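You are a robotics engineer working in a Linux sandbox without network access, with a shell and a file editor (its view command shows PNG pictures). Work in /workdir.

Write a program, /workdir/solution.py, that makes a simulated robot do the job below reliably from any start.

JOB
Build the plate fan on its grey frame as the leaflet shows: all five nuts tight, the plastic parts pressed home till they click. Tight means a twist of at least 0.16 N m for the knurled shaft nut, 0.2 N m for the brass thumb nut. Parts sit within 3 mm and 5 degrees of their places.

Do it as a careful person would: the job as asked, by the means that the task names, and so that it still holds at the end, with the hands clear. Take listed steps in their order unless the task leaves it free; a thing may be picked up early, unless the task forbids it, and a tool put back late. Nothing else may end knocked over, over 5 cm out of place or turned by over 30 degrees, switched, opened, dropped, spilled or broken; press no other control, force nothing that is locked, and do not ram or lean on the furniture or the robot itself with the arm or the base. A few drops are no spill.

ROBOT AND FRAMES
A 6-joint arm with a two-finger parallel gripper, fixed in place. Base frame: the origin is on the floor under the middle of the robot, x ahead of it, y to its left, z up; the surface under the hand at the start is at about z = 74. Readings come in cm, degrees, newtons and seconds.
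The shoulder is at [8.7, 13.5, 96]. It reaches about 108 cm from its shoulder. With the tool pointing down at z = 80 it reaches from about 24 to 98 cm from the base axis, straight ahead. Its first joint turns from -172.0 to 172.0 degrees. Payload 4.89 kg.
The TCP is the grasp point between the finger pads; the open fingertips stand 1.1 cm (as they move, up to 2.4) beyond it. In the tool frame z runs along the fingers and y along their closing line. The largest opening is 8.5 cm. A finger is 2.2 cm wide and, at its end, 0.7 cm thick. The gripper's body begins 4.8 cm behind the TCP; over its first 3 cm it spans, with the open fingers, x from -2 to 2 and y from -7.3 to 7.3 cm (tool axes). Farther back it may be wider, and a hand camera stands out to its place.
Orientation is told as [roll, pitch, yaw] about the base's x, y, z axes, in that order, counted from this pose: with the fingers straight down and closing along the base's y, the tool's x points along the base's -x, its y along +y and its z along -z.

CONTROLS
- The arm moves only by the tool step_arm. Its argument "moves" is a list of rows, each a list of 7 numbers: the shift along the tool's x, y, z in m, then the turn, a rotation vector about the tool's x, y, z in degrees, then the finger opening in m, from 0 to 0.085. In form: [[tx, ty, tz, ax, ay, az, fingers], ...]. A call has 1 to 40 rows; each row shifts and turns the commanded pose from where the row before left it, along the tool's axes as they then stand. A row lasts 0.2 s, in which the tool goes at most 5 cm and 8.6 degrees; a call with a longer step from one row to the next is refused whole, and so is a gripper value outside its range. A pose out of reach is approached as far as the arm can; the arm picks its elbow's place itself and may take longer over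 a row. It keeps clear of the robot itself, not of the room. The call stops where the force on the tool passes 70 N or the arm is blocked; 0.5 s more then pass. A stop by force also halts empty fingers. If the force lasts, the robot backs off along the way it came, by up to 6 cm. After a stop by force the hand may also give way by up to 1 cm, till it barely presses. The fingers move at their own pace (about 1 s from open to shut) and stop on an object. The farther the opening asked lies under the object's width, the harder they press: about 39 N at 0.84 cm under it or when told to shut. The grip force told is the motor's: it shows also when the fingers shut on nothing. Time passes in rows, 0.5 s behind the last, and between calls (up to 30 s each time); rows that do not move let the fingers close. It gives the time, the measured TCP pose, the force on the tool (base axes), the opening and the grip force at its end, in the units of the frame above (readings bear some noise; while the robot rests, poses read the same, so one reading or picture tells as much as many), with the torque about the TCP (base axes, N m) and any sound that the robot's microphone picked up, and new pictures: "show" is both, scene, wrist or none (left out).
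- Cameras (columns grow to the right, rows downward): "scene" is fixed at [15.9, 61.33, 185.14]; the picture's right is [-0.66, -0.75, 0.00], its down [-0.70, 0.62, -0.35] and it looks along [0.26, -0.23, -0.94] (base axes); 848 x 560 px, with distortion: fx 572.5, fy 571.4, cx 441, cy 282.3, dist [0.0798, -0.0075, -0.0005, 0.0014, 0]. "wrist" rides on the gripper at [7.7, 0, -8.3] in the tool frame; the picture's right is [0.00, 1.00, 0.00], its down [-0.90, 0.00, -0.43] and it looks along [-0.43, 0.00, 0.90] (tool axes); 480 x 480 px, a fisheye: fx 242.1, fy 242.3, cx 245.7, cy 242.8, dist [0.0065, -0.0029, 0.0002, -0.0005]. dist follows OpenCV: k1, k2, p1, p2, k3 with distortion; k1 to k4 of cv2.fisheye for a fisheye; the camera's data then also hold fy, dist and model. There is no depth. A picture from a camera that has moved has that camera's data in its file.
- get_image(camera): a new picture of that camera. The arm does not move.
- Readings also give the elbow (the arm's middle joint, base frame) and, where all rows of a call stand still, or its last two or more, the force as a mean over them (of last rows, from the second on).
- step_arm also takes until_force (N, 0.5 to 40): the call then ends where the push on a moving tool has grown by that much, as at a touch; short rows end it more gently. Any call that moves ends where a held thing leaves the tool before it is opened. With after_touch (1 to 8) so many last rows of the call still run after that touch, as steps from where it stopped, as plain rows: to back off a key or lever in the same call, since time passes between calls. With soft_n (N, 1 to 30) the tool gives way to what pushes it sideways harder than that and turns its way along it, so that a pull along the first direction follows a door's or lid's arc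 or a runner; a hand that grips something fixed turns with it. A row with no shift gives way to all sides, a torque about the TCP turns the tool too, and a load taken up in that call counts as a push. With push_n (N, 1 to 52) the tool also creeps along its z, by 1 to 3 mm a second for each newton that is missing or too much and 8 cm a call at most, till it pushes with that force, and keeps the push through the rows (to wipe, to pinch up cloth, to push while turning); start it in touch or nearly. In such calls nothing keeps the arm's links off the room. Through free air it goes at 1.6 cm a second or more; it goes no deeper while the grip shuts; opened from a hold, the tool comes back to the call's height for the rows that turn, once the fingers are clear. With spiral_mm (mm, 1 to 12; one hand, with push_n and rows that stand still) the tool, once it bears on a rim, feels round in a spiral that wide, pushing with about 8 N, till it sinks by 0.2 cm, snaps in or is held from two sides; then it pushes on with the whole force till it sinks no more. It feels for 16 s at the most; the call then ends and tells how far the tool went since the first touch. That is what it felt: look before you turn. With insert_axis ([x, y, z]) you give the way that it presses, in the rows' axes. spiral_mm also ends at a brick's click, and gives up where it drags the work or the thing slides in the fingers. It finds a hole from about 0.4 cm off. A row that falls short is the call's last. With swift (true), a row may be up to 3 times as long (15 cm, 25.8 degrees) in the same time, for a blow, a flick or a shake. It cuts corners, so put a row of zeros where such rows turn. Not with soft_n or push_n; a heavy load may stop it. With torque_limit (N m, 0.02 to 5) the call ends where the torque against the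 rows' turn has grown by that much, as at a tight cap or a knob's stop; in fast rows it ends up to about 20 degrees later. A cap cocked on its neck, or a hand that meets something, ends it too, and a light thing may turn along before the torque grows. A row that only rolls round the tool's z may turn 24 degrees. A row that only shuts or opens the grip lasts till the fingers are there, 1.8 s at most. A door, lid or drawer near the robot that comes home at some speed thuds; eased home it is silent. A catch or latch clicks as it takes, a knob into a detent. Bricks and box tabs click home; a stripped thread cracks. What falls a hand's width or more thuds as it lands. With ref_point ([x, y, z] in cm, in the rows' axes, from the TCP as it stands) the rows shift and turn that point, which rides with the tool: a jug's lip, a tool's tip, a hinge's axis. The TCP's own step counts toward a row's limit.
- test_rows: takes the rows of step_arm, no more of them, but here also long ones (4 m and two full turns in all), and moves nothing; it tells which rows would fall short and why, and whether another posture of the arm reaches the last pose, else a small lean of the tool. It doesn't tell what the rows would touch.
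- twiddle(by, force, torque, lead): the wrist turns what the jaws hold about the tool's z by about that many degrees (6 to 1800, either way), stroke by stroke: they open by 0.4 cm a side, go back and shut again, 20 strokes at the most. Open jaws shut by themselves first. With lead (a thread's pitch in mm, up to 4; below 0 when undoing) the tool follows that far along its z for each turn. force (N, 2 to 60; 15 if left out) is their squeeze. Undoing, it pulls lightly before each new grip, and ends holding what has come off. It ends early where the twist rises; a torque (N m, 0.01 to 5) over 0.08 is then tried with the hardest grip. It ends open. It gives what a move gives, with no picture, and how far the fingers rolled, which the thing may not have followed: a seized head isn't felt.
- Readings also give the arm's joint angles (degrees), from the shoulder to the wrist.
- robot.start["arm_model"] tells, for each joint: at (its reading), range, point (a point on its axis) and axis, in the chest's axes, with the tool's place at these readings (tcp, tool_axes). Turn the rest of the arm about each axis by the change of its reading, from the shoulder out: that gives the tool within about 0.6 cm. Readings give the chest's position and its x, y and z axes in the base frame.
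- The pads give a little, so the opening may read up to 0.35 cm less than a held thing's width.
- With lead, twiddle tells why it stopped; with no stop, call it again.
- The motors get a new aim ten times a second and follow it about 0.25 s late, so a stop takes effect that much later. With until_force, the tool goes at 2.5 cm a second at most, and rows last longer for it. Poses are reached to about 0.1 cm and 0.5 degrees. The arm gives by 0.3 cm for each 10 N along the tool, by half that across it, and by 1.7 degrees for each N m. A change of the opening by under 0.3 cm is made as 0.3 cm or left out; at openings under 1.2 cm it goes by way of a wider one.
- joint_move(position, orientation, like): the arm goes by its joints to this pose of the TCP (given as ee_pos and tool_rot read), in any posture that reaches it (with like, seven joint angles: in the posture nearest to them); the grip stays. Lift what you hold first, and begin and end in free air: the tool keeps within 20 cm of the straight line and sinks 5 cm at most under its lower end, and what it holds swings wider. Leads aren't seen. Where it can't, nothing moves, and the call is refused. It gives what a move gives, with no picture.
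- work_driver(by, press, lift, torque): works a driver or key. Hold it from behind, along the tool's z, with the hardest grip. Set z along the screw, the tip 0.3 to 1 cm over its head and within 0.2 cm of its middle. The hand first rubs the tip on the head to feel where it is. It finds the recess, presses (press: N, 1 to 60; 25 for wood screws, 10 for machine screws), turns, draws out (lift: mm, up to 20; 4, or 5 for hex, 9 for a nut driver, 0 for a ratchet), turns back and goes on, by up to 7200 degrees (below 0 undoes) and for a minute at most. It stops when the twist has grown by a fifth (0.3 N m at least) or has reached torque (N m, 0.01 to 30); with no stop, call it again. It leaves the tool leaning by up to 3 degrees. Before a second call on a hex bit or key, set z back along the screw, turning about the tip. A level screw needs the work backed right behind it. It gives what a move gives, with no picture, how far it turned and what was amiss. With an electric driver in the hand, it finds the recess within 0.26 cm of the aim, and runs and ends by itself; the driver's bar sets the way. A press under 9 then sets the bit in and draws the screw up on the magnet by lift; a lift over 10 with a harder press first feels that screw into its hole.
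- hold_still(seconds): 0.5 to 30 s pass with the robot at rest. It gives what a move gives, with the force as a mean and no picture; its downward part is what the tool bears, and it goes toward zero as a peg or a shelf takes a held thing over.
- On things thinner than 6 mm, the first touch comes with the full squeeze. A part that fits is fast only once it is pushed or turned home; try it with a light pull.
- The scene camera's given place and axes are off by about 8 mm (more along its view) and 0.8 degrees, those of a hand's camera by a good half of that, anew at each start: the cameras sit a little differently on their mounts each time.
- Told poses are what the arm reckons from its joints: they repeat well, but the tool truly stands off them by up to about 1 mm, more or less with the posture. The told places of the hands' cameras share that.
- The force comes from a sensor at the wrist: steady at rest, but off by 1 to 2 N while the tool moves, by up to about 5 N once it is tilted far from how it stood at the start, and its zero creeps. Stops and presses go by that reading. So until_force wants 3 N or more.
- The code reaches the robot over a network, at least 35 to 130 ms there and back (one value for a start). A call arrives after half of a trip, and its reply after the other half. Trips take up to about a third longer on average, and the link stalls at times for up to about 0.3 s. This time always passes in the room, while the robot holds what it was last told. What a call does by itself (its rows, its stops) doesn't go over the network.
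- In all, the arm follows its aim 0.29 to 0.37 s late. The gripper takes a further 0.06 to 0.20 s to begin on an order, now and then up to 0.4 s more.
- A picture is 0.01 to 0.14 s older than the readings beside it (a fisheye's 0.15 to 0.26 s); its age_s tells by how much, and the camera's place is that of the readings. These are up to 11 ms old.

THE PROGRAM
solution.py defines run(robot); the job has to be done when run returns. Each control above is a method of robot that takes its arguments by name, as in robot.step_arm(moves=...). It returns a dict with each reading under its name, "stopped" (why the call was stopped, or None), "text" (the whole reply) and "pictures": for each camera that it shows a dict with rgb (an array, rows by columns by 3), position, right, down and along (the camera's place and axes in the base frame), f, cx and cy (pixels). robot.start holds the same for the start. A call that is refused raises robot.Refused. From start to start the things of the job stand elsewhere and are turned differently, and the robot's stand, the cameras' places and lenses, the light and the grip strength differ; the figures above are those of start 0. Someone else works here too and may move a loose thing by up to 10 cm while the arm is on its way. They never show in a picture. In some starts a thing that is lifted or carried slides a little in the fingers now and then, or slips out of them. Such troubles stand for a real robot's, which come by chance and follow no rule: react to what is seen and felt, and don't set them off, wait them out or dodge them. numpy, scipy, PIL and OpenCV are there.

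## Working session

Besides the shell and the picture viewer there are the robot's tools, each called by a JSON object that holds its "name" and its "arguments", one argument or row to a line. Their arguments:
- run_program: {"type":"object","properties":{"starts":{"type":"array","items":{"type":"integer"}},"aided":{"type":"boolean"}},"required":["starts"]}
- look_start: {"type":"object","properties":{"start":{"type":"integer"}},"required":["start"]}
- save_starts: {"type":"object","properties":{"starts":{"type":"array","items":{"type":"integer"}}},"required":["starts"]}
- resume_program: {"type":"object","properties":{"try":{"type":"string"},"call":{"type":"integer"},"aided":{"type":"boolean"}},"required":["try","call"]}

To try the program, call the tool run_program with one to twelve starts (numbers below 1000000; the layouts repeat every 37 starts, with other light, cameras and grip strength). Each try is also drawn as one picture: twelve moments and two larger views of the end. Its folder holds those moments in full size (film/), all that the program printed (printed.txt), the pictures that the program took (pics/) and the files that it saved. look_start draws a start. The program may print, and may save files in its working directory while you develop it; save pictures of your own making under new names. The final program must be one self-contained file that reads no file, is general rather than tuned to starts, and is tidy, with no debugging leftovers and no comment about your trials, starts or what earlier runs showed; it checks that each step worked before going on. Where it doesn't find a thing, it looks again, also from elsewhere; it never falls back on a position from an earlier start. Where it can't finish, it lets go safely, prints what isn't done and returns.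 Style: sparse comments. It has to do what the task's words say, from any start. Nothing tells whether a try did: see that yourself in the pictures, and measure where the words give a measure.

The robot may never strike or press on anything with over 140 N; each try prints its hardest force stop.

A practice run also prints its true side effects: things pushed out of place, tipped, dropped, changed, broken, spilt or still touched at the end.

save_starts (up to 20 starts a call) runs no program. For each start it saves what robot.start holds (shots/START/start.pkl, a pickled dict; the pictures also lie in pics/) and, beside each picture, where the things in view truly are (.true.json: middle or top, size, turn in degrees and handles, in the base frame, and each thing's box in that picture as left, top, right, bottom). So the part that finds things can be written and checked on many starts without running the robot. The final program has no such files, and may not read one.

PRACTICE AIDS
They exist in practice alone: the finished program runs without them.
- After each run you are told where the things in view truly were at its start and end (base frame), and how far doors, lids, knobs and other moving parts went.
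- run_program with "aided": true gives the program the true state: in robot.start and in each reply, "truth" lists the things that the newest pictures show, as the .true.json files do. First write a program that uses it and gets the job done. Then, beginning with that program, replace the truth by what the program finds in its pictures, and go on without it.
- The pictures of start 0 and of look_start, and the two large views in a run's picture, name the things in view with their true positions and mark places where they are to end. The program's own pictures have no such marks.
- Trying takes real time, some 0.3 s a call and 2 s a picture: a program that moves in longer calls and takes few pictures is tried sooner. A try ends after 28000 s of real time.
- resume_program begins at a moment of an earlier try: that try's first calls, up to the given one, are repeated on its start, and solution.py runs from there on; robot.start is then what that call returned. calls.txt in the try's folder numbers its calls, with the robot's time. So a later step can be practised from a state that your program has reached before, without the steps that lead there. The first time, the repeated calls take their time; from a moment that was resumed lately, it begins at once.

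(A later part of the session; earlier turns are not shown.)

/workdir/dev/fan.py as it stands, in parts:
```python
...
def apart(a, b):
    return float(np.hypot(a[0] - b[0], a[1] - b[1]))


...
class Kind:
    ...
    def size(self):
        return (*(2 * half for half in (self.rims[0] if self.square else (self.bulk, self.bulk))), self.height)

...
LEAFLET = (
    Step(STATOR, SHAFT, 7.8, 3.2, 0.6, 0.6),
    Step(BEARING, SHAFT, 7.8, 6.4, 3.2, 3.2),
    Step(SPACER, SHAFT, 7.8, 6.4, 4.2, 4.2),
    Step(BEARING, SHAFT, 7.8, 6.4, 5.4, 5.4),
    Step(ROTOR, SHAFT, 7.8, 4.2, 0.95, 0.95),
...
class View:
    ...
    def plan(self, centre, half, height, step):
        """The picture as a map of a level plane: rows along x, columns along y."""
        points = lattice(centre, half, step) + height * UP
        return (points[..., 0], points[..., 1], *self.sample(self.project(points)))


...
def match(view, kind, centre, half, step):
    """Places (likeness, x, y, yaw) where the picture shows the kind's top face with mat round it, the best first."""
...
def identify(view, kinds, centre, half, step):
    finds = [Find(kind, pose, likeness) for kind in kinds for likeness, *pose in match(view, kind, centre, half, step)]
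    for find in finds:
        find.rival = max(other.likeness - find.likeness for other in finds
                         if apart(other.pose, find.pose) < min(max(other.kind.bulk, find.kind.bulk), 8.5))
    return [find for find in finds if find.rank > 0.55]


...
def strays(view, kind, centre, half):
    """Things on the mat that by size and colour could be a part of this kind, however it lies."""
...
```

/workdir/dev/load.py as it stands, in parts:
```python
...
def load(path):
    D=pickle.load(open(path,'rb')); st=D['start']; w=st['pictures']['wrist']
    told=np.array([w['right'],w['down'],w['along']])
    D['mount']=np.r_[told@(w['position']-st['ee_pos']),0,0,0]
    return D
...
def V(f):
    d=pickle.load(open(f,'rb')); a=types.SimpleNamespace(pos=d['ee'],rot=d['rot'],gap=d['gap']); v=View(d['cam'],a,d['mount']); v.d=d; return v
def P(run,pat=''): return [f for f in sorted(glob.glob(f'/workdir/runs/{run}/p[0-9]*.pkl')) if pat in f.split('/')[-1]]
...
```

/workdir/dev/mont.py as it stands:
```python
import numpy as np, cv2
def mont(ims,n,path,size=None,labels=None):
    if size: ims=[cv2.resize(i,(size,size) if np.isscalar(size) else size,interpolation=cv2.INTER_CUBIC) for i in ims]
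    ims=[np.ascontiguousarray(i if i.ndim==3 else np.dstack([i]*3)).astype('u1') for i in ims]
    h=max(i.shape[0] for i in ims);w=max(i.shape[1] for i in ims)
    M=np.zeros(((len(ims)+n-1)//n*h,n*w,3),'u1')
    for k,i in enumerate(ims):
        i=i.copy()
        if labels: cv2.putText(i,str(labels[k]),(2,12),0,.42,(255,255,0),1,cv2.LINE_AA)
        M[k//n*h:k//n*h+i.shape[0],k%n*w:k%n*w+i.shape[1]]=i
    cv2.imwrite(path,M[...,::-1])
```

{"name": "run_program", "arguments": {
  "starts": [74,75,76,77,78,79,80,81,82,84],
  "aided": true
}}

```text
start 74: the program ran to its end; ended at 2299 s after 756 calls; force stops 0; side effects: none; picture: runs/021_start74/film.png
truly, at the start (base frame, cm): plate fan frame middle [52.4, 38.9, 79.5], turned -90.0 degrees; small stator middle [67.8, 27.6, 75.2], turned 156.0 degrees; sealed bearing middle [32.4, 67.3, 74.5], turned 96.0 degrees; sealed bearing middle [35.0, 18.6, 74.5], turned -179.0 degrees; brass spacer middle [41.5, 57.7, 74.6], turned 90.0 degrees; small rotor middle [40.8, 3.7, 76.9], turned -118.0 degrees; guard sleeve middle [35.6, 57.8, 75.8], turned 22.0 degrees; guard sleeve middle [34.1, 44.0, 75.8], turned 156.0 degrees; guard sleeve middle [31.2, 48.3, 75.8], turned 102.0 degrees; guard sleeve middle [39.3, 64.8, 75.8], turned 145.0 degrees; small wire guard middle [59.5, 66.3, 76.5], turned -1.0 degrees; knurled shaft nut middle [35.9, 23.8, 74.8], turned 87.0 degrees; blue impeller middle [57.3, 14.1, 75.6], turned -88.0 degrees; white nose cap middle [65.0, -6.7, 75.0], turned 142.0 degrees; terminal block middle [38.1, 10.9, 75.1], turned -179.0 degrees; small capacitor middle [34.3, 30.1, 75.3], turned 166.0 degrees
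truly, at the end (base frame, cm): plate fan frame middle [52.4, 38.9, 79.5], turned -90.0 degrees; small stator middle [68.6, 9.1, 75.2], turned -60.0 degrees; sealed bearing middle [32.4, 67.3, 74.5], turned 96.0 degrees; sealed bearing middle [35.0, 18.6, 74.5], turned -179.0 degrees; brass spacer middle [41.5, 57.7, 74.6], turned 90.0 degrees; small rotor middle [41.5, 17.4, 76.9], turned -92.0 degrees; guard sleeve middle [35.6, 57.8, 75.8], turned 22.0 degrees; guard sleeve middle [34.1, 44.0, 75.8], turned 156.0 degrees; guard sleeve middle [37.6, 61.9, 75.8], turned 102.0 degrees; guard sleeve middle [39.9, 65.0, 75.8], turned 146.0 degrees; small wire guard middle [59.0, 66.7, 76.5], turned 4.0 degrees; blue impeller middle [57.3, 14.1, 75.6], turned -88.0 degrees; white nose cap middle [65.0, -6.7, 75.0], turned 142.0 degrees; terminal block middle [38.1, 10.9, 75.1], turned -179.0 degrees; small capacitor middle [34.3, 30.1, 75.3], turned 166.0 degrees; terminal cover middle [51.3, -5.2, 75.9], turned -134.0 degrees
stator 97 [180]; rotor 31 [0]; sleeve 47 [0]; thumb nut 23 []; shaft nut FAILED no shaft nut was found; real 2779s

start 75: the program ran to its end; ended at 1488 s after 527 calls; force stops 0; side effects: pf guard is still touched; picture: runs/021_start75/film.png
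truly, at the start (base frame, cm): plate fan frame middle [59.8, 32.8, 79.5], turned -86.0 degrees; small stator middle [42.5, 0.9, 75.2], turned 82.0 degrees; sealed bearing middle [66.8, 51.8, 74.5], turned -115.0 degrees; sealed bearing middle [53.3, 52.8, 74.5], turned -11.0 degrees; brass spacer middle [43.3, 41.0, 74.6], turned -36.0 degrees; small rotor middle [46.2, 9.3, 76.9], turned -102.0 degrees; guard sleeve middle [51.4, 85.7, 75.8], turned -142.0 degrees; guard sleeve middle [40.7, 27.3, 75.8], turned 30.0 degrees; guard sleeve middle [38.1, 52.1, 75.8], turned -90.0 degrees; guard sleeve middle [57.8, 79.1, 75.8], turned -20.0 degrees; small wire guard middle [75.0, 68.4, 76.5], turned 117.0 degrees; knurled shaft nut middle [43.3, 34.5, 74.8], turned -121.0 degrees; blue impeller middle [62.0, 8.4, 75.6], turned -74.0 degrees; white nose cap middle [72.9, -14.2, 75.0], turned 121.0 degrees; terminal block middle [43.3, 17.5, 75.1], turned -131.0 degrees; small capacitor middle [43.3, 52.6, 75.3], turned 151.0 degrees
truly, at the end (base frame, cm): plate fan frame middle [59.8, 32.8, 79.5], turned -86.0 degrees; small stator middle [42.5, 0.9, 75.2], turned 82.0 degrees; sealed bearing middle [66.8, 51.8, 74.5], turned -115.0 degrees; sealed bearing middle [53.3, 52.8, 74.5], turned -11.0 degrees; brass spacer middle [38.7, 43.8, 74.6], turned -157.0 degrees; small rotor middle [46.2, 9.3, 76.9], turned -102.0 degrees; guard sleeve middle [51.4, 85.7, 75.8], turned -142.0 degrees; guard sleeve middle [40.7, 27.3, 75.8], turned 30.0 degrees; guard sleeve middle [38.1, 52.1, 75.8], turned -90.0 degrees; guard sleeve middle [57.8, 79.1, 75.8], turned -20.0 degrees; small wire guard middle [74.9, 68.4, 76.5], turned 117.0 degrees; knurled shaft nut middle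 [43.3, 34.5, 74.8], turned -121.0 degrees; blue impeller middle [61.9, 8.5, 75.6], turned -74.0 degrees; white nose cap middle [68.4, 5.6, 76.0], turned -125.0 degrees; terminal block middle [43.3, 17.5, 75.1], turned -131.0 degrees; small capacitor middle [43.3, 52.6, 75.3], turned 151.0 degrees
thumb nut 28 []; spacer 27 [0]; nose cap FAILED the nose cap could not be picked up; real 1991s

start 76: the program ran to its end; ended at 1232 s after 323 calls; force stops 0; side effects: pf cover on the floor; picture: runs/021_start76/film.png
truly, at the start (base frame, cm): plate fan frame middle [55.3, 31.4, 79.5], turned -89.0 degrees; small stator middle [40.9, 5.6, 75.2], turned 173.0 degrees; sealed bearing middle [30.1, 58.4, 74.5], turned -120.0 degrees; sealed bearing middle [37.8, 47.4, 74.5], turned -75.0 degrees; brass spacer middle [28.9, 13.5, 74.6], turned -32.0 degrees; small rotor middle [59.6, -9.6, 76.9], turned -43.0 degrees; guard sleeve middle [35.2, 34.5, 75.8], turned 177.0 degrees; guard sleeve middle [37.2, 62.0, 75.8], turned 51.0 degrees; guard sleeve middle [31.1, 35.1, 75.8], turned 31.0 degrees; guard sleeve middle [36.4, 56.5, 75.8], turned -168.0 degrees; small wire guard middle [59.9, 58.3, 76.5], turned 68.0 degrees; knurled shaft nut middle [36.9, 15.4, 74.8], turned -28.0 degrees; blue impeller middle [57.1, 7.1, 75.6], turned -92.0 degrees; white nose cap middle [48.5, -8.1, 75.0], turned 151.0 degrees; terminal block middle [37.8, 24.9, 75.1], turned 105.0 degrees; small capacitor middle [30.4, 51.2, 75.3], turned -105.0 degrees
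truly, at the end (base frame, cm): plate fan frame middle [55.3, 31.4, 79.5], turned -89.0 degrees; small stator middle [40.9, 5.6, 75.2], turned 173.0 degrees; sealed bearing middle [30.1, 58.4, 74.5], turned -120.0 degrees; sealed bearing middle [37.8, 47.4, 74.5], turned -75.0 degrees; brass spacer middle [28.9, 13.5, 74.6], turned -32.0 degrees; small rotor middle [59.6, -9.6, 76.9], turned -43.0 degrees; guard sleeve middle [35.2, 34.5, 75.8], turned 177.0 degrees; guard sleeve middle [37.2, 62.0, 75.8], turned 51.0 degrees; guard sleeve middle [31.1, 35.1, 75.8], turned 31.0 degrees; guard sleeve middle [36.4, 56.5, 75.8], turned -168.0 degrees; small wire guard middle [59.7, 57.9, 76.5], turned 64.0 degrees; knurled shaft nut middle [36.9, 15.4, 74.8], turned -28.0 degrees; blue impeller middle [57.1, 7.1, 75.6], turned -92.0 degrees; terminal block middle [37.8, 24.9, 75.1], turned 105.0 degrees; small capacitor middle [30.4, 51.2, 75.3], turned -105.0 degrees; brass thumb nut middle [41.5, 52.7, 74.8], turned -96.0 degrees
cover FAILED no cover was found; real 2196s

start 77: the program ran to its end; ended at 1102 s after 437 calls; force stops 0; side effects: none; picture: runs/021_start77/film.png
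truly, at the start (base frame, cm): plate fan frame middle [55.9, 37.2, 79.5], turned -96.0 degrees; small stator middle [38.9, 3.0, 75.2], turned 79.0 degrees; sealed bearing middle [34.0, 66.1, 74.5], turned 139.0 degrees; sealed bearing middle [75.4, 49.4, 74.5], turned 102.0 degrees; brass spacer middle [44.2, 74.9, 74.6], turned -54.0 degrees; small rotor middle [39.8, 15.4, 76.9], turned -72.0 degrees; guard sleeve middle [33.8, 37.7, 75.8], turned 45.0 degrees; guard sleeve middle [50.2, 80.4, 75.8], turned 106.0 degrees; guard sleeve middle [48.3, 55.2, 75.8], turned 61.0 degrees; guard sleeve middle [46.5, 70.8, 75.8], turned -176.0 degrees; small wire guard middle [64.7, 68.1, 76.5], turned -76.0 degrees; knurled shaft nut middle [37.7, 31.7, 74.8], turned -53.0 degrees; blue impeller middle [60.5, 14.4, 75.6], turned -90.0 degrees; white nose cap middle [71.6, -6.9, 75.0], turned -169.0 degrees; terminal block middle [65.5, -0.2, 75.1], turned -120.0 degrees; small capacitor middle [40.7, 42.4, 75.3], turned 115.0 degrees
truly, at the end (base frame, cm): plate fan frame middle [55.9, 37.2, 79.5], turned -96.0 degrees; small stator middle [53.5, -15.7, 75.2], turned -114.0 degrees; sealed bearing middle [34.0, 66.1, 74.5], turned 139.0 degrees; sealed bearing middle [75.6, 48.6, 74.5], turned 140.0 degrees; brass spacer middle [44.2, 74.9, 74.6], turned -54.0 degrees; small rotor middle [39.8, 15.4, 76.9], turned -72.0 degrees; guard sleeve middle [33.8, 37.7, 75.8], turned 45.0 degrees; guard sleeve middle [50.2, 80.4, 75.8], turned 106.0 degrees; guard sleeve middle [39.2, 57.3, 75.8], turned -137.0 degrees; guard sleeve middle [46.5, 70.8, 75.8], turned -176.0 degrees; small wire guard middle [64.7, 68.1, 76.5], turned -76.0 degrees; knurled shaft nut middle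 [37.7, 31.7, 74.8], turned -53.0 degrees; blue impeller middle [60.5, 14.4, 75.6], turned -90.0 degrees; white nose cap middle [71.6, -6.9, 75.0], turned -169.0 degrees; terminal block middle [65.5, -0.2, 75.1], turned -120.0 degrees; small capacitor middle [41.2, 60.3, 75.3], turned 19.0 degrees
bearing 21 [0]; stator 131 [0]; sleeve 51 [0]; capacitor 88 [0]; real 1285s

start 78: the program ran to its end; ended at 1859 s after 578 calls; force stops 0; side effects: none; picture: runs/021_start78/film.png
truly, at the start (base frame, cm): plate fan frame middle [60.4, 44.3, 79.5], turned 90.0 degrees; small stator middle [36.4, 9.0, 75.2], turned -45.0 degrees; sealed bearing middle [32.6, 82.6, 74.5], turned -88.0 degrees; sealed bearing middle [44.5, 29.1, 74.5], turned 132.0 degrees; brass spacer middle [47.4, 17.7, 74.6], turned 2.0 degrees; small rotor middle [52.7, -0.3, 76.9], turned -172.0 degrees; guard sleeve middle [33.0, 69.9, 75.8], turned -97.0 degrees; guard sleeve middle [35.0, 86.9, 75.8], turned -159.0 degrees; guard sleeve middle [42.8, 52.0, 75.8], turned -52.0 degrees; guard sleeve middle [40.1, 64.9, 75.8], turned 19.0 degrees; small wire guard middle [56.6, 72.1, 76.5], turned 89.0 degrees; knurled shaft nut middle [29.9, 57.9, 74.8], turned -110.0 degrees; blue impeller middle [57.9, 20.9, 75.6], turned -93.0 degrees; white nose cap middle [41.3, -4.0, 75.0], turned 135.0 degrees; terminal block middle [34.4, 19.6, 75.1], turned -161.0 degrees; small capacitor middle [41.8, 37.8, 75.3], turned 120.0 degrees
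truly, at the end (base frame, cm): plate fan frame middle [60.4, 44.3, 79.5], turned 90.0 degrees; small stator middle [36.4, 9.0, 75.2], turned -45.0 degrees; sealed bearing middle [32.6, 82.6, 74.5], turned -88.0 degrees; sealed bearing middle [44.5, 29.1, 74.5], turned 132.0 degrees; brass spacer middle [47.4, 17.7, 74.6], turned 2.0 degrees; small rotor middle [61.0, 4.5, 76.9], turned 97.0 degrees; guard sleeve middle [33.0, 69.9, 75.8], turned -97.0 degrees; guard sleeve middle [35.0, 86.9, 75.8], turned -159.0 degrees; guard sleeve middle [42.8, 52.0, 75.8], turned -52.0 degrees; guard sleeve middle [40.1, 64.9, 75.8], turned 19.0 degrees; small wire guard middle [56.6, 72.1, 76.5], turned 89.0 degrees; knurled shaft nut middle [29.9, 57.9, 74.8], turned -110.0 degrees; blue impeller middle [57.9, 21.0, 75.6], turned -93.0 degrees; white nose cap middle [41.3, -4.0, 75.0], turned 135.0 degrees; terminal block middle [34.4, 19.6, 75.1], turned -161.0 degrees; small capacitor middle [41.8, 37.8, 75.3], turned 120.0 degrees
thumb nut 84 []; rotor FAILED no rotor was found; real 2668s

start 79: the program ran to its end; ended at 1989 s after 833 calls; force stops 0; side effects: none; picture: runs/021_start79/film.png
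truly, at the start (base frame, cm): plate fan frame middle [51.8, 38.6, 79.5], turned -91.0 degrees; small stator middle [52.4, 1.0, 75.2], turned -178.0 degrees; sealed bearing middle [46.1, 60.9, 74.5], turned -114.0 degrees; sealed bearing middle [36.0, 42.4, 74.5], turned -117.0 degrees; brass spacer middle [29.3, 31.0, 74.6], turned 140.0 degrees; small rotor middle [40.9, 11.4, 76.9], turned -45.0 degrees; guard sleeve middle [33.1, 37.5, 75.8], turned -142.0 degrees; guard sleeve middle [38.9, 50.7, 75.8], turned -39.0 degrees; guard sleeve middle [31.0, 72.8, 75.8], turned -86.0 degrees; guard sleeve middle [35.4, 72.3, 75.8], turned -52.0 degrees; small wire guard middle [56.5, 77.8, 76.5], turned 79.0 degrees; knurled shaft nut middle [30.5, 24.8, 74.8], turned 16.0 degrees; blue impeller middle [54.3, 15.6, 75.6], turned -91.0 degrees; white nose cap middle [35.7, -2.1, 75.0], turned 62.0 degrees; terminal block middle [28.9, 43.1, 75.1], turned 72.0 degrees; small capacitor middle [53.8, 57.7, 75.3], turned -124.0 degrees
truly, at the end (base frame, cm): 
sleeve 195 [0]; bearing 148 [180]; thumb nut FAILED the thumb nut could not be picked up; real 2065s

start 80: the program ran to its end; ended at 1873 s after 614 calls; force stops 0; side effects: pf guard is still touched; picture: runs/021_start80/film.png
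truly, at the start (base frame, cm): plate fan frame middle [62.0, -21.6, 79.5], turned -142.0 degrees; small stator middle [37.7, -22.0, 75.2], turned 56.0 degrees; sealed bearing middle [66.5, 2.8, 74.5], turned 96.0 degrees; sealed bearing middle [40.8, -15.0, 74.5], turned -150.0 degrees; brass spacer middle [61.1, -0.2, 74.6], turned 180.0 degrees; small rotor middle [26.7, -41.6, 76.9], turned 118.0 degrees; guard sleeve middle [58.9, 4.0, 75.8], turned 175.0 degrees; guard sleeve middle [69.8, -3.9, 75.8], turned 18.0 degrees; guard sleeve middle [73.1, 1.5, 75.8], turned 1.0 degrees; guard sleeve middle [65.5, 9.5, 75.8], turned 142.0 degrees; small wire guard middle [92.3, 1.0, 76.5], turned -30.0 degrees; knurled shaft nut middle [39.2, -34.1, 74.8], turned -90.0 degrees; blue impeller middle [47.3, -46.0, 75.6], turned -165.0 degrees; white nose cap middle [27.1, -55.6, 75.0], turned 67.0 degrees; terminal block middle [32.9, -26.7, 75.1], turned 167.0 degrees; small capacitor middle [53.5, -9.3, 75.3], turned 37.0 degrees
truly, at the end (base frame, cm): plate fan frame middle [62.0, -21.6, 79.5], turned -142.0 degrees; small stator middle [37.7, -22.0, 75.2], turned 56.0 degrees; sealed bearing middle [58.7, 7.9, 74.5], turned -160.0 degrees; sealed bearing middle [40.8, -15.0, 74.5], turned -150.0 degrees; brass spacer middle [61.1, -0.2, 74.6], turned 180.0 degrees; small rotor middle [26.7, -41.6, 76.9], turned 118.0 degrees; guard sleeve middle [56.5, 5.4, 75.8], turned -10.0 degrees; guard sleeve middle [69.8, -3.9, 75.8], turned 18.0 degrees; guard sleeve middle [44.3, -29.5, 75.8], turned 96.0 degrees; guard sleeve middle [65.5, 9.5, 75.8], turned 142.0 degrees; small wire guard middle [72.1, -47.5, 76.5], turned -129.0 degrees; knurled shaft nut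 middle [39.0, -33.6, 74.8], turned -34.0 degrees; blue impeller middle [47.3, -46.0, 75.6], turned -165.0 degrees; white nose cap middle [27.1, -55.6, 75.0], turned 67.0 degrees; terminal block middle [32.9, -26.7, 75.1], turned 167.0 degrees; small capacitor middle [53.5, -9.3, 75.3], turned 37.0 degrees
shaft nut 23 [1]; sleeve 54 [180]; bearing FAILED the bearing could not be picked up; real 2458s

start 81: the program ran to its end; ended at 1624 s after 479 calls; force stops 0; side effects: none; picture: runs/021_start81/film.png
truly, at the start (base frame, cm): plate fan frame middle [50.9, 56.7, 79.5], turned -45.0 degrees; small stator middle [62.7, 30.0, 75.2], turned 39.0 degrees; sealed bearing middle [20.1, 64.3, 74.5], turned -2.0 degrees; sealed bearing middle [33.0, 53.1, 74.5], turned -143.0 degrees; brass spacer middle [55.8, 71.8, 74.6], turned -176.0 degrees; small rotor middle [67.4, 16.9, 76.9], turned -79.0 degrees; guard sleeve middle [41.5, 76.7, 75.8], turned 104.0 degrees; guard sleeve middle [23.7, 54.0, 75.8], turned -33.0 degrees; guard sleeve middle [34.1, 45.7, 75.8], turned 123.0 degrees; guard sleeve middle [20.4, 77.5, 75.8], turned -108.0 degrees; small wire guard middle [30.9, 89.9, 76.5], turned -31.0 degrees; knurled shaft nut middle [27.3, 51.2, 74.8], turned 84.0 degrees; blue impeller middle [75.1, 43.0, 75.6], turned -37.0 degrees; white nose cap middle [52.2, 34.7, 75.0], turned -129.0 degrees; terminal block middle [45.0, 39.9, 75.1], turned 45.0 degrees; small capacitor middle [12.8, 79.7, 75.3], turned -130.0 degrees
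truly, at the end (base frame, cm): plate fan frame middle [50.9, 56.7, 79.5], turned -45.0 degrees; small stator middle [62.7, 30.0, 75.2], turned 39.0 degrees; sealed bearing middle [20.1, 64.3, 74.5], turned -2.0 degrees; sealed bearing middle [33.0, 53.1, 74.5], turned -143.0 degrees; brass spacer middle [55.8, 71.8, 74.6], turned -176.0 degrees; small rotor middle [67.4, 16.9, 76.9], turned -79.0 degrees; guard sleeve middle [6.9, 69.8, 75.8], turned -42.0 degrees; guard sleeve middle [23.7, 54.0, 75.8], turned -33.0 degrees; guard sleeve middle [34.1, 45.7, 75.8], turned 123.0 degrees; guard sleeve middle [20.4, 77.5, 75.8], turned -108.0 degrees; small wire guard middle [30.9, 89.9, 76.5], turned -31.0 degrees; knurled shaft nut middle [27.3, 51.2, 74.8], turned 84.0 degrees; blue impeller middle [75.8, 43.4, 75.6], turned -44.0 degrees; white nose cap middle [52.2, 34.7, 75.0], turned -129.0 degrees; terminal block middle [45.0, 39.9, 75.1], turned 45.0 degrees; small capacitor middle [11.7, 65.0, 75.3], turned 119.0 degrees
sleeve 72 [0]; capacitor 100 [0]; cover FAILED no cover was found; real 2405s

start 82: the program ran to its end; ended at 1830 s after 580 calls; force stops 0; side effects: pf capacitor on the floor; pf guard on the floor; picture: runs/021_start82/film.png
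truly, at the start (base frame, cm): plate fan frame middle [61.4, 32.3, 79.5], turned -1.0 degrees; small stator middle [55.3, -12.4, 75.2], turned -128.0 degrees; sealed bearing middle [52.1, 10.9, 74.5], turned -19.0 degrees; sealed bearing middle [42.2, 16.4, 74.5], turned -126.0 degrees; brass spacer middle [50.5, 61.5, 74.6], turned 84.0 degrees; small rotor middle [51.5, 4.0, 76.9], turned -90.0 degrees; guard sleeve middle [72.6, 45.8, 75.8], turned 44.0 degrees; guard sleeve middle [70.5, 73.8, 75.8], turned 34.0 degrees; guard sleeve middle [48.4, 67.6, 75.8], turned 102.0 degrees; guard sleeve middle [41.9, 59.1, 75.8], turned -113.0 degrees; small wire guard middle [63.5, 60.0, 76.5], turned -90.0 degrees; knurled shaft nut middle [49.9, 17.2, 74.8], turned 15.0 degrees; blue impeller middle [69.4, 9.2, 75.6], turned -86.0 degrees; white nose cap middle [43.1, 4.9, 75.0], turned -166.0 degrees; terminal block middle [48.7, 47.6, 75.1], turned -155.0 degrees; small capacitor middle [44.5, 40.7, 75.3], turned 86.0 degrees
truly, at the end (base frame, cm): plate fan frame middle [61.4, 32.3, 79.5], turned -1.0 degrees; small stator middle [55.3, -12.4, 75.2], turned -128.0 degrees; sealed bearing middle [52.1, 10.9, 74.5], turned -19.0 degrees; sealed bearing middle [42.2, 16.4, 74.5], turned -126.0 degrees; brass spacer middle [50.5, 61.5, 74.6], turned 84.0 degrees; small rotor middle [51.5, 4.0, 76.9], turned -90.0 degrees; guard sleeve middle [72.6, 45.8, 75.8], turned 44.0 degrees; guard sleeve middle [70.5, 73.8, 75.8], turned 34.0 degrees; guard sleeve middle [42.3, 52.4, 75.8], turned 178.0 degrees; guard sleeve middle [41.9, 59.1, 75.8], turned -113.0 degrees; small wire guard middle [19.3, 28.7, 3.1], turned -68.0 degrees; knurled shaft nut middle [49.9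, 17.2, 74.8], turned 15.0 degrees; blue impeller middle [69.4, 9.2, 75.6], turned -86.0 degrees; white nose cap middle [43.1, 4.9, 75.0], turned -166.0 degrees; terminal block middle [48.7, 47.6, 75.1], turned -155.0 degrees; terminal cover middle [79.3, -7.7, 75.9], turned 150.0 degrees
sleeve 58 [0]; capacitor FAILED no capacitor was found; real 2631s

start 84: the program ran to its end; ended at 1165 s after 453 calls; force stops 0; side effects: none; picture: runs/021_start84/film.png
truly, at the start (base frame, cm): plate fan frame middle [51.5, 37.4, 79.5], turned 2.0 degrees; small stator middle [47.8, 17.2, 75.2], turned 174.0 degrees; sealed bearing middle [46.3, 55.3, 74.5], turned -134.0 degrees; sealed bearing middle [37.5, 60.8, 74.5], turned 69.0 degrees; brass spacer middle [37.7, 73.8, 74.6], turned 55.0 degrees; small rotor middle [39.0, -5.2, 76.9], turned -169.0 degrees; guard sleeve middle [45.9, 83.7, 75.8], turned -74.0 degrees; guard sleeve middle [51.4, 76.4, 75.8], turned -15.0 degrees; guard sleeve middle [44.6, 65.4, 75.8], turned 146.0 degrees; guard sleeve middle [34.5, 87.0, 75.8], turned 153.0 degrees; small wire guard middle [67.1, 66.1, 76.5], turned 32.0 degrees; knurled shaft nut middle [58.9, 19.8, 74.8], turned -11.0 degrees; blue impeller middle [60.5, 9.4, 75.6], turned -90.0 degrees; white nose cap middle [48.9, -9.2, 75.0], turned 69.0 degrees; terminal block middle [59.5, -8.0, 75.1], turned -89.0 degrees; small capacitor middle [51.1, 62.9, 75.3], turned -32.0 degrees
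truly, at the end (base frame, cm): 
sleeve 48 [180]; sleeve 50 [0]; thumb nut 89 []; shaft nut 23 [0]; stator 70 [180]; real 1323s
```

```bash
cd /workdir/runs; for s in 82 80; do echo == $s; awk '/RESULT sleeve/{f=1} f' 021_start$s/events.txt | grep -v "fit_part\|plan_grasp\|free_spot\|close_on" | cut -c1-150 | head -34; done
```

```text
== 82
113 RESULT sleeve calls 58 tilt [0]
119 put_down -> None 
121 locate capacitor -> (capacitor (44.53 40.76 85.66)) 
137 grasp capacitor (44.53 40.76 85.66) G((44.19 40.79 3.49) 175.66 15 3.60) -> True gap 3.61 yaw 175 tilt 15 (-0.59 -0.00 3.46)
144 put_down (42.25 33.45 74.00) False -> None 
156 feel_top capacitor -0.50 -> 0.09 
156 stands capacitor (42.14 33.47 132.04) view -> True 
156 locate capacitor -> (capacitor (42.14 33.47 132.04)) 
169 grasp capacitor (42.14 33.47 132.04) G((42.14 33.47 3.40) 132.04 0 2.00) -> True gap 2.0 yaw 132 tilt -0 (0.06 -0.00 3.43)
176 put_down -> None 
196 survey 16 36 -> None 
204 locate capacitor -> (capacitor~(2.38 4.98)2.00 (70.33 53.04 55.22)) 
204 plan_roll capacitor~(2.38 4.98)2.00 (70.33 53.04 55.22) -> None 
217 grasp capacitor~(2.38 4.98)2.00 (70.33 53.04 55.22) G((70.33 53.04 2.23) 55.22 0 4.98) -> False gap 6.6 yaw 55 tilt -0 
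222 locate capacitor -> (capacitor~(3.27 4.89)2.00 (70.29 53.25 66.95)) 
222 plan_roll capacitor~(3.27 4.89)2.00 (70.29 53.25 66.95) -> None 
230 grasp capacitor~(3.27 4.89)2.00 (70.29 53.25 66.95) G((70.29 53.25 2.25) 66.95 0 4.89) -> False gap 6.6 yaw 67 tilt -0 
235 locate capacitor -> (capacitor~(2.71 4.81)2.00 (70.36 53.07 59.47)) 
235 plan_roll capacitor~(2.71 4.81)2.00 (70.36 53.07 59.47) -> None 
243 grasp capacitor~(2.71 4.81)2.00 (70.36 53.07 59.47) G((70.36 53.07 2.26) 59.47 0 4.81) -> False gap 6.37 yaw 59 tilt -0 
248 locate capacitor -> (capacitor~(3.28 4.94)2.00 (70.54 53.33 59.93)) 
248 plan_roll capacitor~(3.28 4.94)2.00 (70.54 53.33 59.93) -> None 
260 grasp capacitor~(3.28 4.94)2.00 (70.54 53.33 59.93) G((70.54 53.33 2.24) 59.93 0 4.94) -> False gap 6.65 yaw 60 tilt -0 
265 locate capacitor -> (capacitor~(3.07 4.91)2.00 (70.31 53.12 66.50)) 
265 plan_roll capacitor~(3.07 4.91)2.00 (70.31 53.12 66.50) -> None 
277 grasp capacitor~(3.07 4.91)2.00 (70.31 53.12 66.50) G((70.31 53.12 2.24) 66.50 0 4.91) -> False gap 6.65 yaw 67 tilt 0 
282 locate capacitor -> (capacitor~(2.86 4.79)2.00 (70.39 53.06 65.46)) 
282 plan_roll capacitor~(2.86 4.79)2.00 (70.39 53.06 65.46) -> None 
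294 grasp capacitor~(2.86 4.79)2.00 (70.39 53.06 65.46) G((70.39 53.06 2.27) 65.46 0 4.79) -> False gap 6.37 yaw 65 tilt 0 
299 locate capacitor -> (capacitor~(1.75 5.03)2.05 (70.37 53.08 45.00)) 
299 plan_roll capacitor~(1.75 5.03)2.05 (70.37 53.08 45.00) -> None 
309 grasp capacitor~(1.75 5.03)2.05 (70.37 53.08 45.00) G((70.37 53.08 2.22) 45.00 0 5.03) -> False gap 6.65 yaw 45 tilt -0 
314 locate capacitor -> (capacitor~(2.69 4.95)2.00 (70.41 53.10 59.04)) 
314 plan_roll capacitor~(2.69 4.95)2.00 (70.41 53.10 59.04) -> None 
== 80
161 RESULT sleeve calls 54 tilt [180]
167 put_down -> None 
169 locate bearing -> (bearing (66.42 2.83 0.00)) 
180 grasp bearing (66.42 2.83 0.00) G((66.42 2.83 2.52) 120.00 0 3.20) -> True gap 3.2 yaw 120 tilt 0 (-0.01 -0.00 2.59)
187 put_down -> None 
214 survey 16 36 -> None 
235 locate bearing -> (bearing~(1.90 5.07)1.04 (89.77 10.38 11.89)) 
235 plan_roll bearing~(1.90 5.07)1.04 (89.77 10.38 11.89) -> None 
247 grasp bearing~(1.90 5.07)1.04 (89.77 10.38 11.89) G((89.77 10.38 2.22) 11.89 0 5.07) -> False gap 6.68 yaw 12 tilt 0 
274 survey 16 36 -> None 
286 locate bearing -> (bearing~(1.65 5.14)1.19 (101.70 3.37 108.00)) 
286 plan_roll bearing~(1.65 5.14)1.19 (101.70 3.37 108.00) -> None 
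299 grasp bearing~(1.65 5.14)1.19 (101.70 3.37 108.00) G((101.35 3.26 2.77) 198.00 15 1.65) -> False gap 3.28 yaw -162 tilt 15 
313 locate bearing -> (bearing~(1.64 5.11)1.19 (101.61 3.32 108.44)) 
313 plan_roll bearing~(1.64 5.11)1.19 (101.61 3.32 108.44) -> None 
326 grasp bearing~(1.64 5.11)1.19 (101.61 3.32 108.44) G((101.26 3.21 2.77) 198.44 15 1.64) -> False gap 3.28 yaw -162 tilt 15 
330 locate bearing -> (bearing~(1.65 4.99)1.22 (101.50 3.48 101.59)) 
330 plan_roll bearing~(1.65 4.99)1.22 (101.50 3.48 101.59) -> None 
343 grasp bearing~(1.65 4.99)1.22 (101.50 3.48 101.59) G((101.14 3.40 2.77) 191.59 15 1.65) -> False gap 3.28 yaw -168 tilt 15 
347 locate bearing -> (bearing~(1.72 5.06)1.15 (101.26 3.23 108.89)) 
347 plan_roll bearing~(1.72 5.06)1.15 (101.26 3.23 108.89) -> None 
360 grasp bearing~(1.72 5.06)1.15 (101.26 3.23 108.89) G((100.92 3.11 2.76) 198.89 15 1.72) -> False gap 3.28 yaw -161 tilt 15 
387 survey 16 36 -> None 
404 locate bearing -> (bearing~(1.82 5.13)1.08 (82.00 -1.90 101.04)) 
404 plan_roll bearing~(1.82 5.13)1.08 (82.00 -1.90 101.04) -> None 
420 grasp bearing~(1.82 5.13)1.08 (82.00 -1.90 101.04) G((82.00 -1.90 2.56) 371.04 0 1.82) -> True gap 1.0 yaw 11 tilt 0 (0.01 -0.00 2.62)
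422 SLIP False bearing tcp (81.95 -1.89 16.02) src (82.00 -1.90 101.04) [([58.7, 7.9, 74.5], 180), ([40.8, -15.0, 74.5], 0)]
423 put_down (72.41 5.31 74.00) False -> None 
425 locate bearing -> (bearing~(1.74 5.11)1.13 (81.94 -1.76 101.04)) 
425 plan_roll bearing~(1.74 5.11)1.13 (81.94 -1.76 101.04) -> None 
439 grasp bearing~(1.74 5.11)1.13 (81.94 -1.76 101.04) G((81.94 -1.76 2.56) 371.04 0 1.74) -> True gap 1.0 yaw 11 tilt 0 (-0.08 -0.00 2.48)
446 put_down (72.41 5.31 74.00) False -> None 
448 locate bearing -> (bearing~(1.77 5.06)1.12 (72.05 5.51 88.64)) 
449 plan_roll bearing~(1.77 5.06)1.12 (72.05 5.51 88.64) -> G((72.02 4.26 2.49) 88.64 -30 5.06) 
```

```bash
cd /workdir/dev; cat > t6.py <<'E'
from load import *
import re,sys
K={q.kind.name:q.kind for q in LEAFLET}
ims=[];lab=[]
for d in sorted(glob.glob('/workdir/runs/021*')):
    L=open(d+'/events.txt').read().split('\n'); last=0
    for l in L:
        if 'RESULT' in l:
            n=int(l.split()[0]); m=re.match(r'\d+ RESULT (.*) FAILED',l)
            if m:
                name=m[1]; key={'thumb nut':'thumb'}.get(name,name)
                drop=[int(q.split()[0]) for q in L if re.match(r'\d+ put_down ->',q) and last+8<int(q.split()[0])<n][0]
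                D=[(int(f.split('/')[-1][1:5]),f,pickle.load(open(f,'rb'))) for f in P(d.split('/')[-1])]
                old=[q['centre'] for k,f,e in D if k<drop-8 for q in e['truth'] if key in q['name']]
                c=[(apart(q['centre'],e['cam']['position'])+.02*(k-drop),k,f,q) for k,f,e in D if drop<k<=n and 'grasp' not in f and 'stands' not in f for q in e['truth'] if key in q['name'] and (min([apart(q['centre'],o) for o in old] or [9])>1)]
                if c:
                    _,k,f,q=min(c,key=lambda z:z[0]); v=V(f); x,y,rgb,s=v.plan(q['centre'],9,1.0,0.06); ims.append(rgb.clip(0,255)); lab.append(f"{d[-2:]} {name} {k} t{q['tilt']}")
                    print(d[-2:],name,drop,k,q['centre'],q['tilt'],[(g.kind.name,round(g.likeness,2),round(g.rival,2)) for g in identify(v,set(K.values()),q['centre'],3,.1)],[np.round(g.kind.size[:2],1) for g in strays(v,K[name],q['centre'],13) if apart(g.pose,q['centre'])<3])
                else: print(d[-2:],name,drop,'never in truth')
            last=n
mont(ims,4,'/workdir/a.png',300,lab)
E
python3 t6.py
```

```text
74 shaft nut 370 372 [38.7, 26.9, 75.4] 90 [('sleeve', 0.7, 0.0)] [array([1.7, 2.7])]
75 nose cap 168 174 [68.4, 5.6, 76.0] 25 [('nose cap', 0.83, 0.0)] []
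76 cover 61 never in truth
78 rotor 173 208 [61.4, 5.1, 76.9] 180 [('rotor', 0.78, 0.0), ('capacitor', 0.62, 0.0)] []
79 thumb nut 455 457 [34.6, 69.7, 75.1] 51 [('thumb nut', 0.73, 0.0), ('sleeve', 0.9, 0.0)] [array([2.2, 2.3])]
80 bearing 187 191 [58.7, 7.9, 74.5] 180 [('bearing', 0.66, 0.0)] []
81 cover 285 291 [76.4, 24.2, 75.9] 180 [('rotor', 0.68, 0.0), ('rotor', 0.67, 0.01), ('guard', 0.66, 0.02), ('cover', 0.68, 0.0)] []
82 capacitor 176 178 [67.0, 2.9, 1.0] 90 [] []
```

View /workdir/a.png

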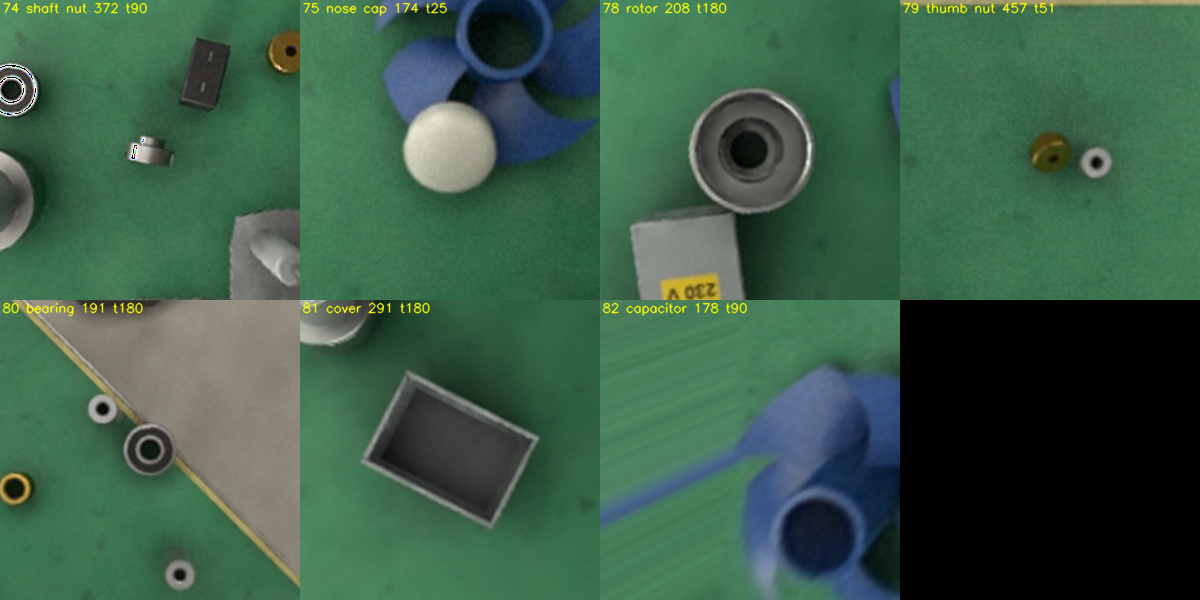

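```bash
cd /workdir/runs; awk '$1>=370' 021_start74/events.txt | grep -v "fit_part\|plan_grasp\|close_on" | cut -c1-160 | head -12; echo; awk '$1>=455' 021_start79/events.txt | grep -v "fit_part\|plan_grasp\|close_on\|free_spot\|plan_roll" | cut -c1-170 | head -30; echo; awk '/RESULT/{exit} 1' 021_start79/events.txt | grep "locate\|put_down\|SLIP\|stands\|survey" | cut -c1-120
```

```text
370 put_down -> None 
372 locate shaft nut -> (shaft nut~(1.68 2.79)2.51 (38.76 26.96 168.69)) 
372 plan_roll shaft nut~(1.68 2.79)2.51 (38.76 26.96 168.69) -> None 
377 free_spot shaft nut~(1.68 2.79)2.51 (38.76 26.96 168.69) 0 -> (44.40 5.00 74.00) 
388 grasp shaft nut~(1.68 2.79)2.51 (38.76 26.96 168.69) G((38.76 26.96 2.51) 348.69 0 2.79) -> True gap 2.67 yaw -12 tilt 0 (0.03 0.00 2.47)
395 put_down (44.40 5.00 74.00) False -> None 
397 locate shaft nut -> (shaft nut~(1.73 2.79)2.44 (44.44 4.87 168.69)) 
398 plan_roll shaft nut~(1.73 2.79)2.44 (44.44 4.87 168.69) -> None 
401 free_spot shaft nut~(1.73 2.79)2.44 (44.44 4.87 168.69) 0 -> (42.40 -11.00 74.00) 
409 grasp shaft nut~(1.73 2.79)2.44 (44.44 4.87 168.69) G((44.44 4.87 2.51) 348.69 0 2.79) -> True gap 2.67 yaw -11 tilt -0 (0.01 0.00 2.44)
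416 put_down (42.40 -11.00 74.00) False -> None 
418 locate shaft nut -> (shaft nut~(1.68 2.48)2.80 (42.68 -10.96 90.00)) 

455 put_down -> None 
468 feel_top thumb nut -0.50 -> 0.58 
468 stands thumb nut (34.82 69.78 0.00) view -> False 
468 locate thumb nut -> (thumb nut~(2.16 2.32)1.72 (34.67 69.71 180.00)) 
484 grasp thumb nut~(2.16 2.32)1.72 (34.67 69.71 180.00) G((34.67 69.71 2.55) 450.00 0 2.16) -> True gap 2.43 yaw 90 tilt 0 (-0.03 0.00 2.57)
491 put_down (31.85 61.72 74.00) False -> None 
495 locate thumb nut -> (thumb nut~(2.00 2.08)2.08 (31.65 61.80 180.00)) 
510 grasp thumb nut~(2.00 2.08)2.08 (31.65 61.80 180.00) G((30.35 61.80 2.78) 360.00 -30 2.08) -> True gap 2.58 yaw 0 tilt -30 (0.31 -0.00 3.04)
516 put_down (28.85 66.72 74.00) True -> None 
529 feel_top thumb nut -0.50 -> 0.50 
529 stands thumb nut (31.76 61.83 0.00) view -> False 
529 locate thumb nut -> (thumb nut~(2.08 2.16)1.92 (31.65 61.68 180.00)) 
545 grasp thumb nut~(2.08 2.16)1.92 (31.65 61.68 180.00) G((30.39 61.68 2.77) 360.00 -30 2.16) -> True gap 2.55 yaw 0 tilt -30 (0.30 -0.00 3.06)
551 put_down (28.85 66.72 74.00) True -> None 
564 feel_top thumb nut -0.50 -> 0.54 
564 stands thumb nut (31.77 61.77 0.00) view -> False 
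564 locate thumb nut -> (thumb nut~(2.08 2.24)1.85 (31.65 61.60 180.00)) 
579 grasp thumb nut~(2.08 2.24)1.85 (31.65 61.60 180.00) G((30.40 61.60 2.77) 360.00 -30 2.24) -> True gap 2.58 yaw 0 tilt -30 (0.30 -0.00 3.03)
585 put_down (28.85 66.72 74.00) True -> None 
595 feel_top thumb nut -0.50 -> 0.53 
595 stands thumb nut (31.75 61.61 0.00) view -> False 
595 locate thumb nut -> (thumb nut~(2.08 2.24)1.85 (31.65 61.52 180.00)) 
612 grasp thumb nut~(2.08 2.24)1.85 (31.65 61.52 180.00) G((30.40 61.52 2.77) 360.00 -30 2.24) -> True gap 2.58 yaw -0 tilt -30 (0.22 0.00 3.05)
618 put_down (28.85 66.72 74.00) True -> None 
620 locate thumb nut -> (thumb nut~(1.93 2.25)1.98 (31.73 61.45 59.04)) 
636 grasp thumb nut~(1.93 2.25)1.98 (31.73 61.45 59.04) G((31.05 60.31 2.77) 59.04 -30 2.25) -> True gap 2.58 yaw 59 tilt -30 (0.20 -0.00 3.08)
642 put_down (28.85 66.72 74.00) True -> None 
644 locate thumb nut -> (thumb nut~(2.00 2.08)2.08 (31.69 61.53 180.00)) 
659 grasp thumb nut~(2.00 2.08)2.08 (31.69 61.53 180.00) G((30.40 61.53 2.78) 360.00 -30 2.08) -> True gap 2.58 yaw 0 tilt -30 (0.27 0.00 3.06)
665 put_down (28.85 66.72 74.00) True -> None 

33 survey 16 36 -> None 
35 locate sleeve -> (sleeve (30.97 72.82 0.00)) 
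55 put_down -> None 
81 survey 16 36 -> None 
87 locate sleeve -> (sleeve~(4.97 1.66)1.60 (61.97 69.88 127.48)) 
103 locate sleeve -> (sleeve~(3.83 1.76)1.60 (51.07 57.45 57.99)) 
116 locate sleeve -> (sleeve~(4.99 2.20)1.60 (54.39 68.72 33.69)) 
132 locate sleeve -> (sleeve~(3.81 1.73)1.60 (51.04 57.46 60.95)) 
153 put_down (62.85 58.72 74.00) False -> None 
156 locate sleeve -> (sleeve~(3.77 1.54)1.60 (62.82 58.72 50.19)) 
175 put_down (66.85 53.72 74.00) False -> None 
177 locate sleeve -> (sleeve~(3.78 1.55)1.60 (66.80 53.72 167.91)) 
199 put_down (64.85 60.72 74.00) False -> None 
201 locate sleeve -> (sleeve~(3.73 1.54)1.60 (64.82 60.69 21.37)) 
223 put_down (67.85 16.72 74.00) True -> None 
236 stands sleeve (67.83 16.67 0.00) view -> True 
236 locate sleeve -> (sleeve (67.83 16.67 0.00)) 
```

```bash
cd /workdir; ls; ls dev dev/src; wc -l dev/src/*.py; ls runs | tail -30; nproc
```

```text
a.png
dev
pics
runs
shots
solution.py
start0
dev:
__pycache__
a.png
arm0.py
b.png
build.sh
cal0.pkl
dims.py
ed.py
ev.py
exp1.py
fan.py
geo.py
load.py
meas.py
mont.py
mounts.pkl
pv.py
sfm.py
sfm_m.py
spy.py
src
src_v1
src_v2
t1.py
t2.py
t3.py
t4.py
t5.py
t6.py
t_box.py
t_cal.py
t_det.py
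t_slide.py
tracer.py
w.sh
x_drop.py
x_flip.py
x_nut.py

dev/src:
a_head.py
a_models.py
b_arm.py
c_view.py
d_site.py
e_job.py
   58 dev/src/a_head.py
  199 dev/src/a_models.py
  128 dev/src/b_arm.py
  367 dev/src/c_view.py
  225 dev/src/d_site.py
  297 dev/src/e_job.py
 1274 total
018_start37
018_start38
018_start39
018_start40
018_start41
018_start42
018_start45
018_start46
018_start47
018_start48
018_start6
018_start7
019_start37
020_start37
020_start38
020_start39
020_start40
020_start42
020_start47
020_start48
021_start74
021_start75
021_start76
021_start77
021_start78
021_start79
021_start80
021_start81
021_start82
021_start84
2
```

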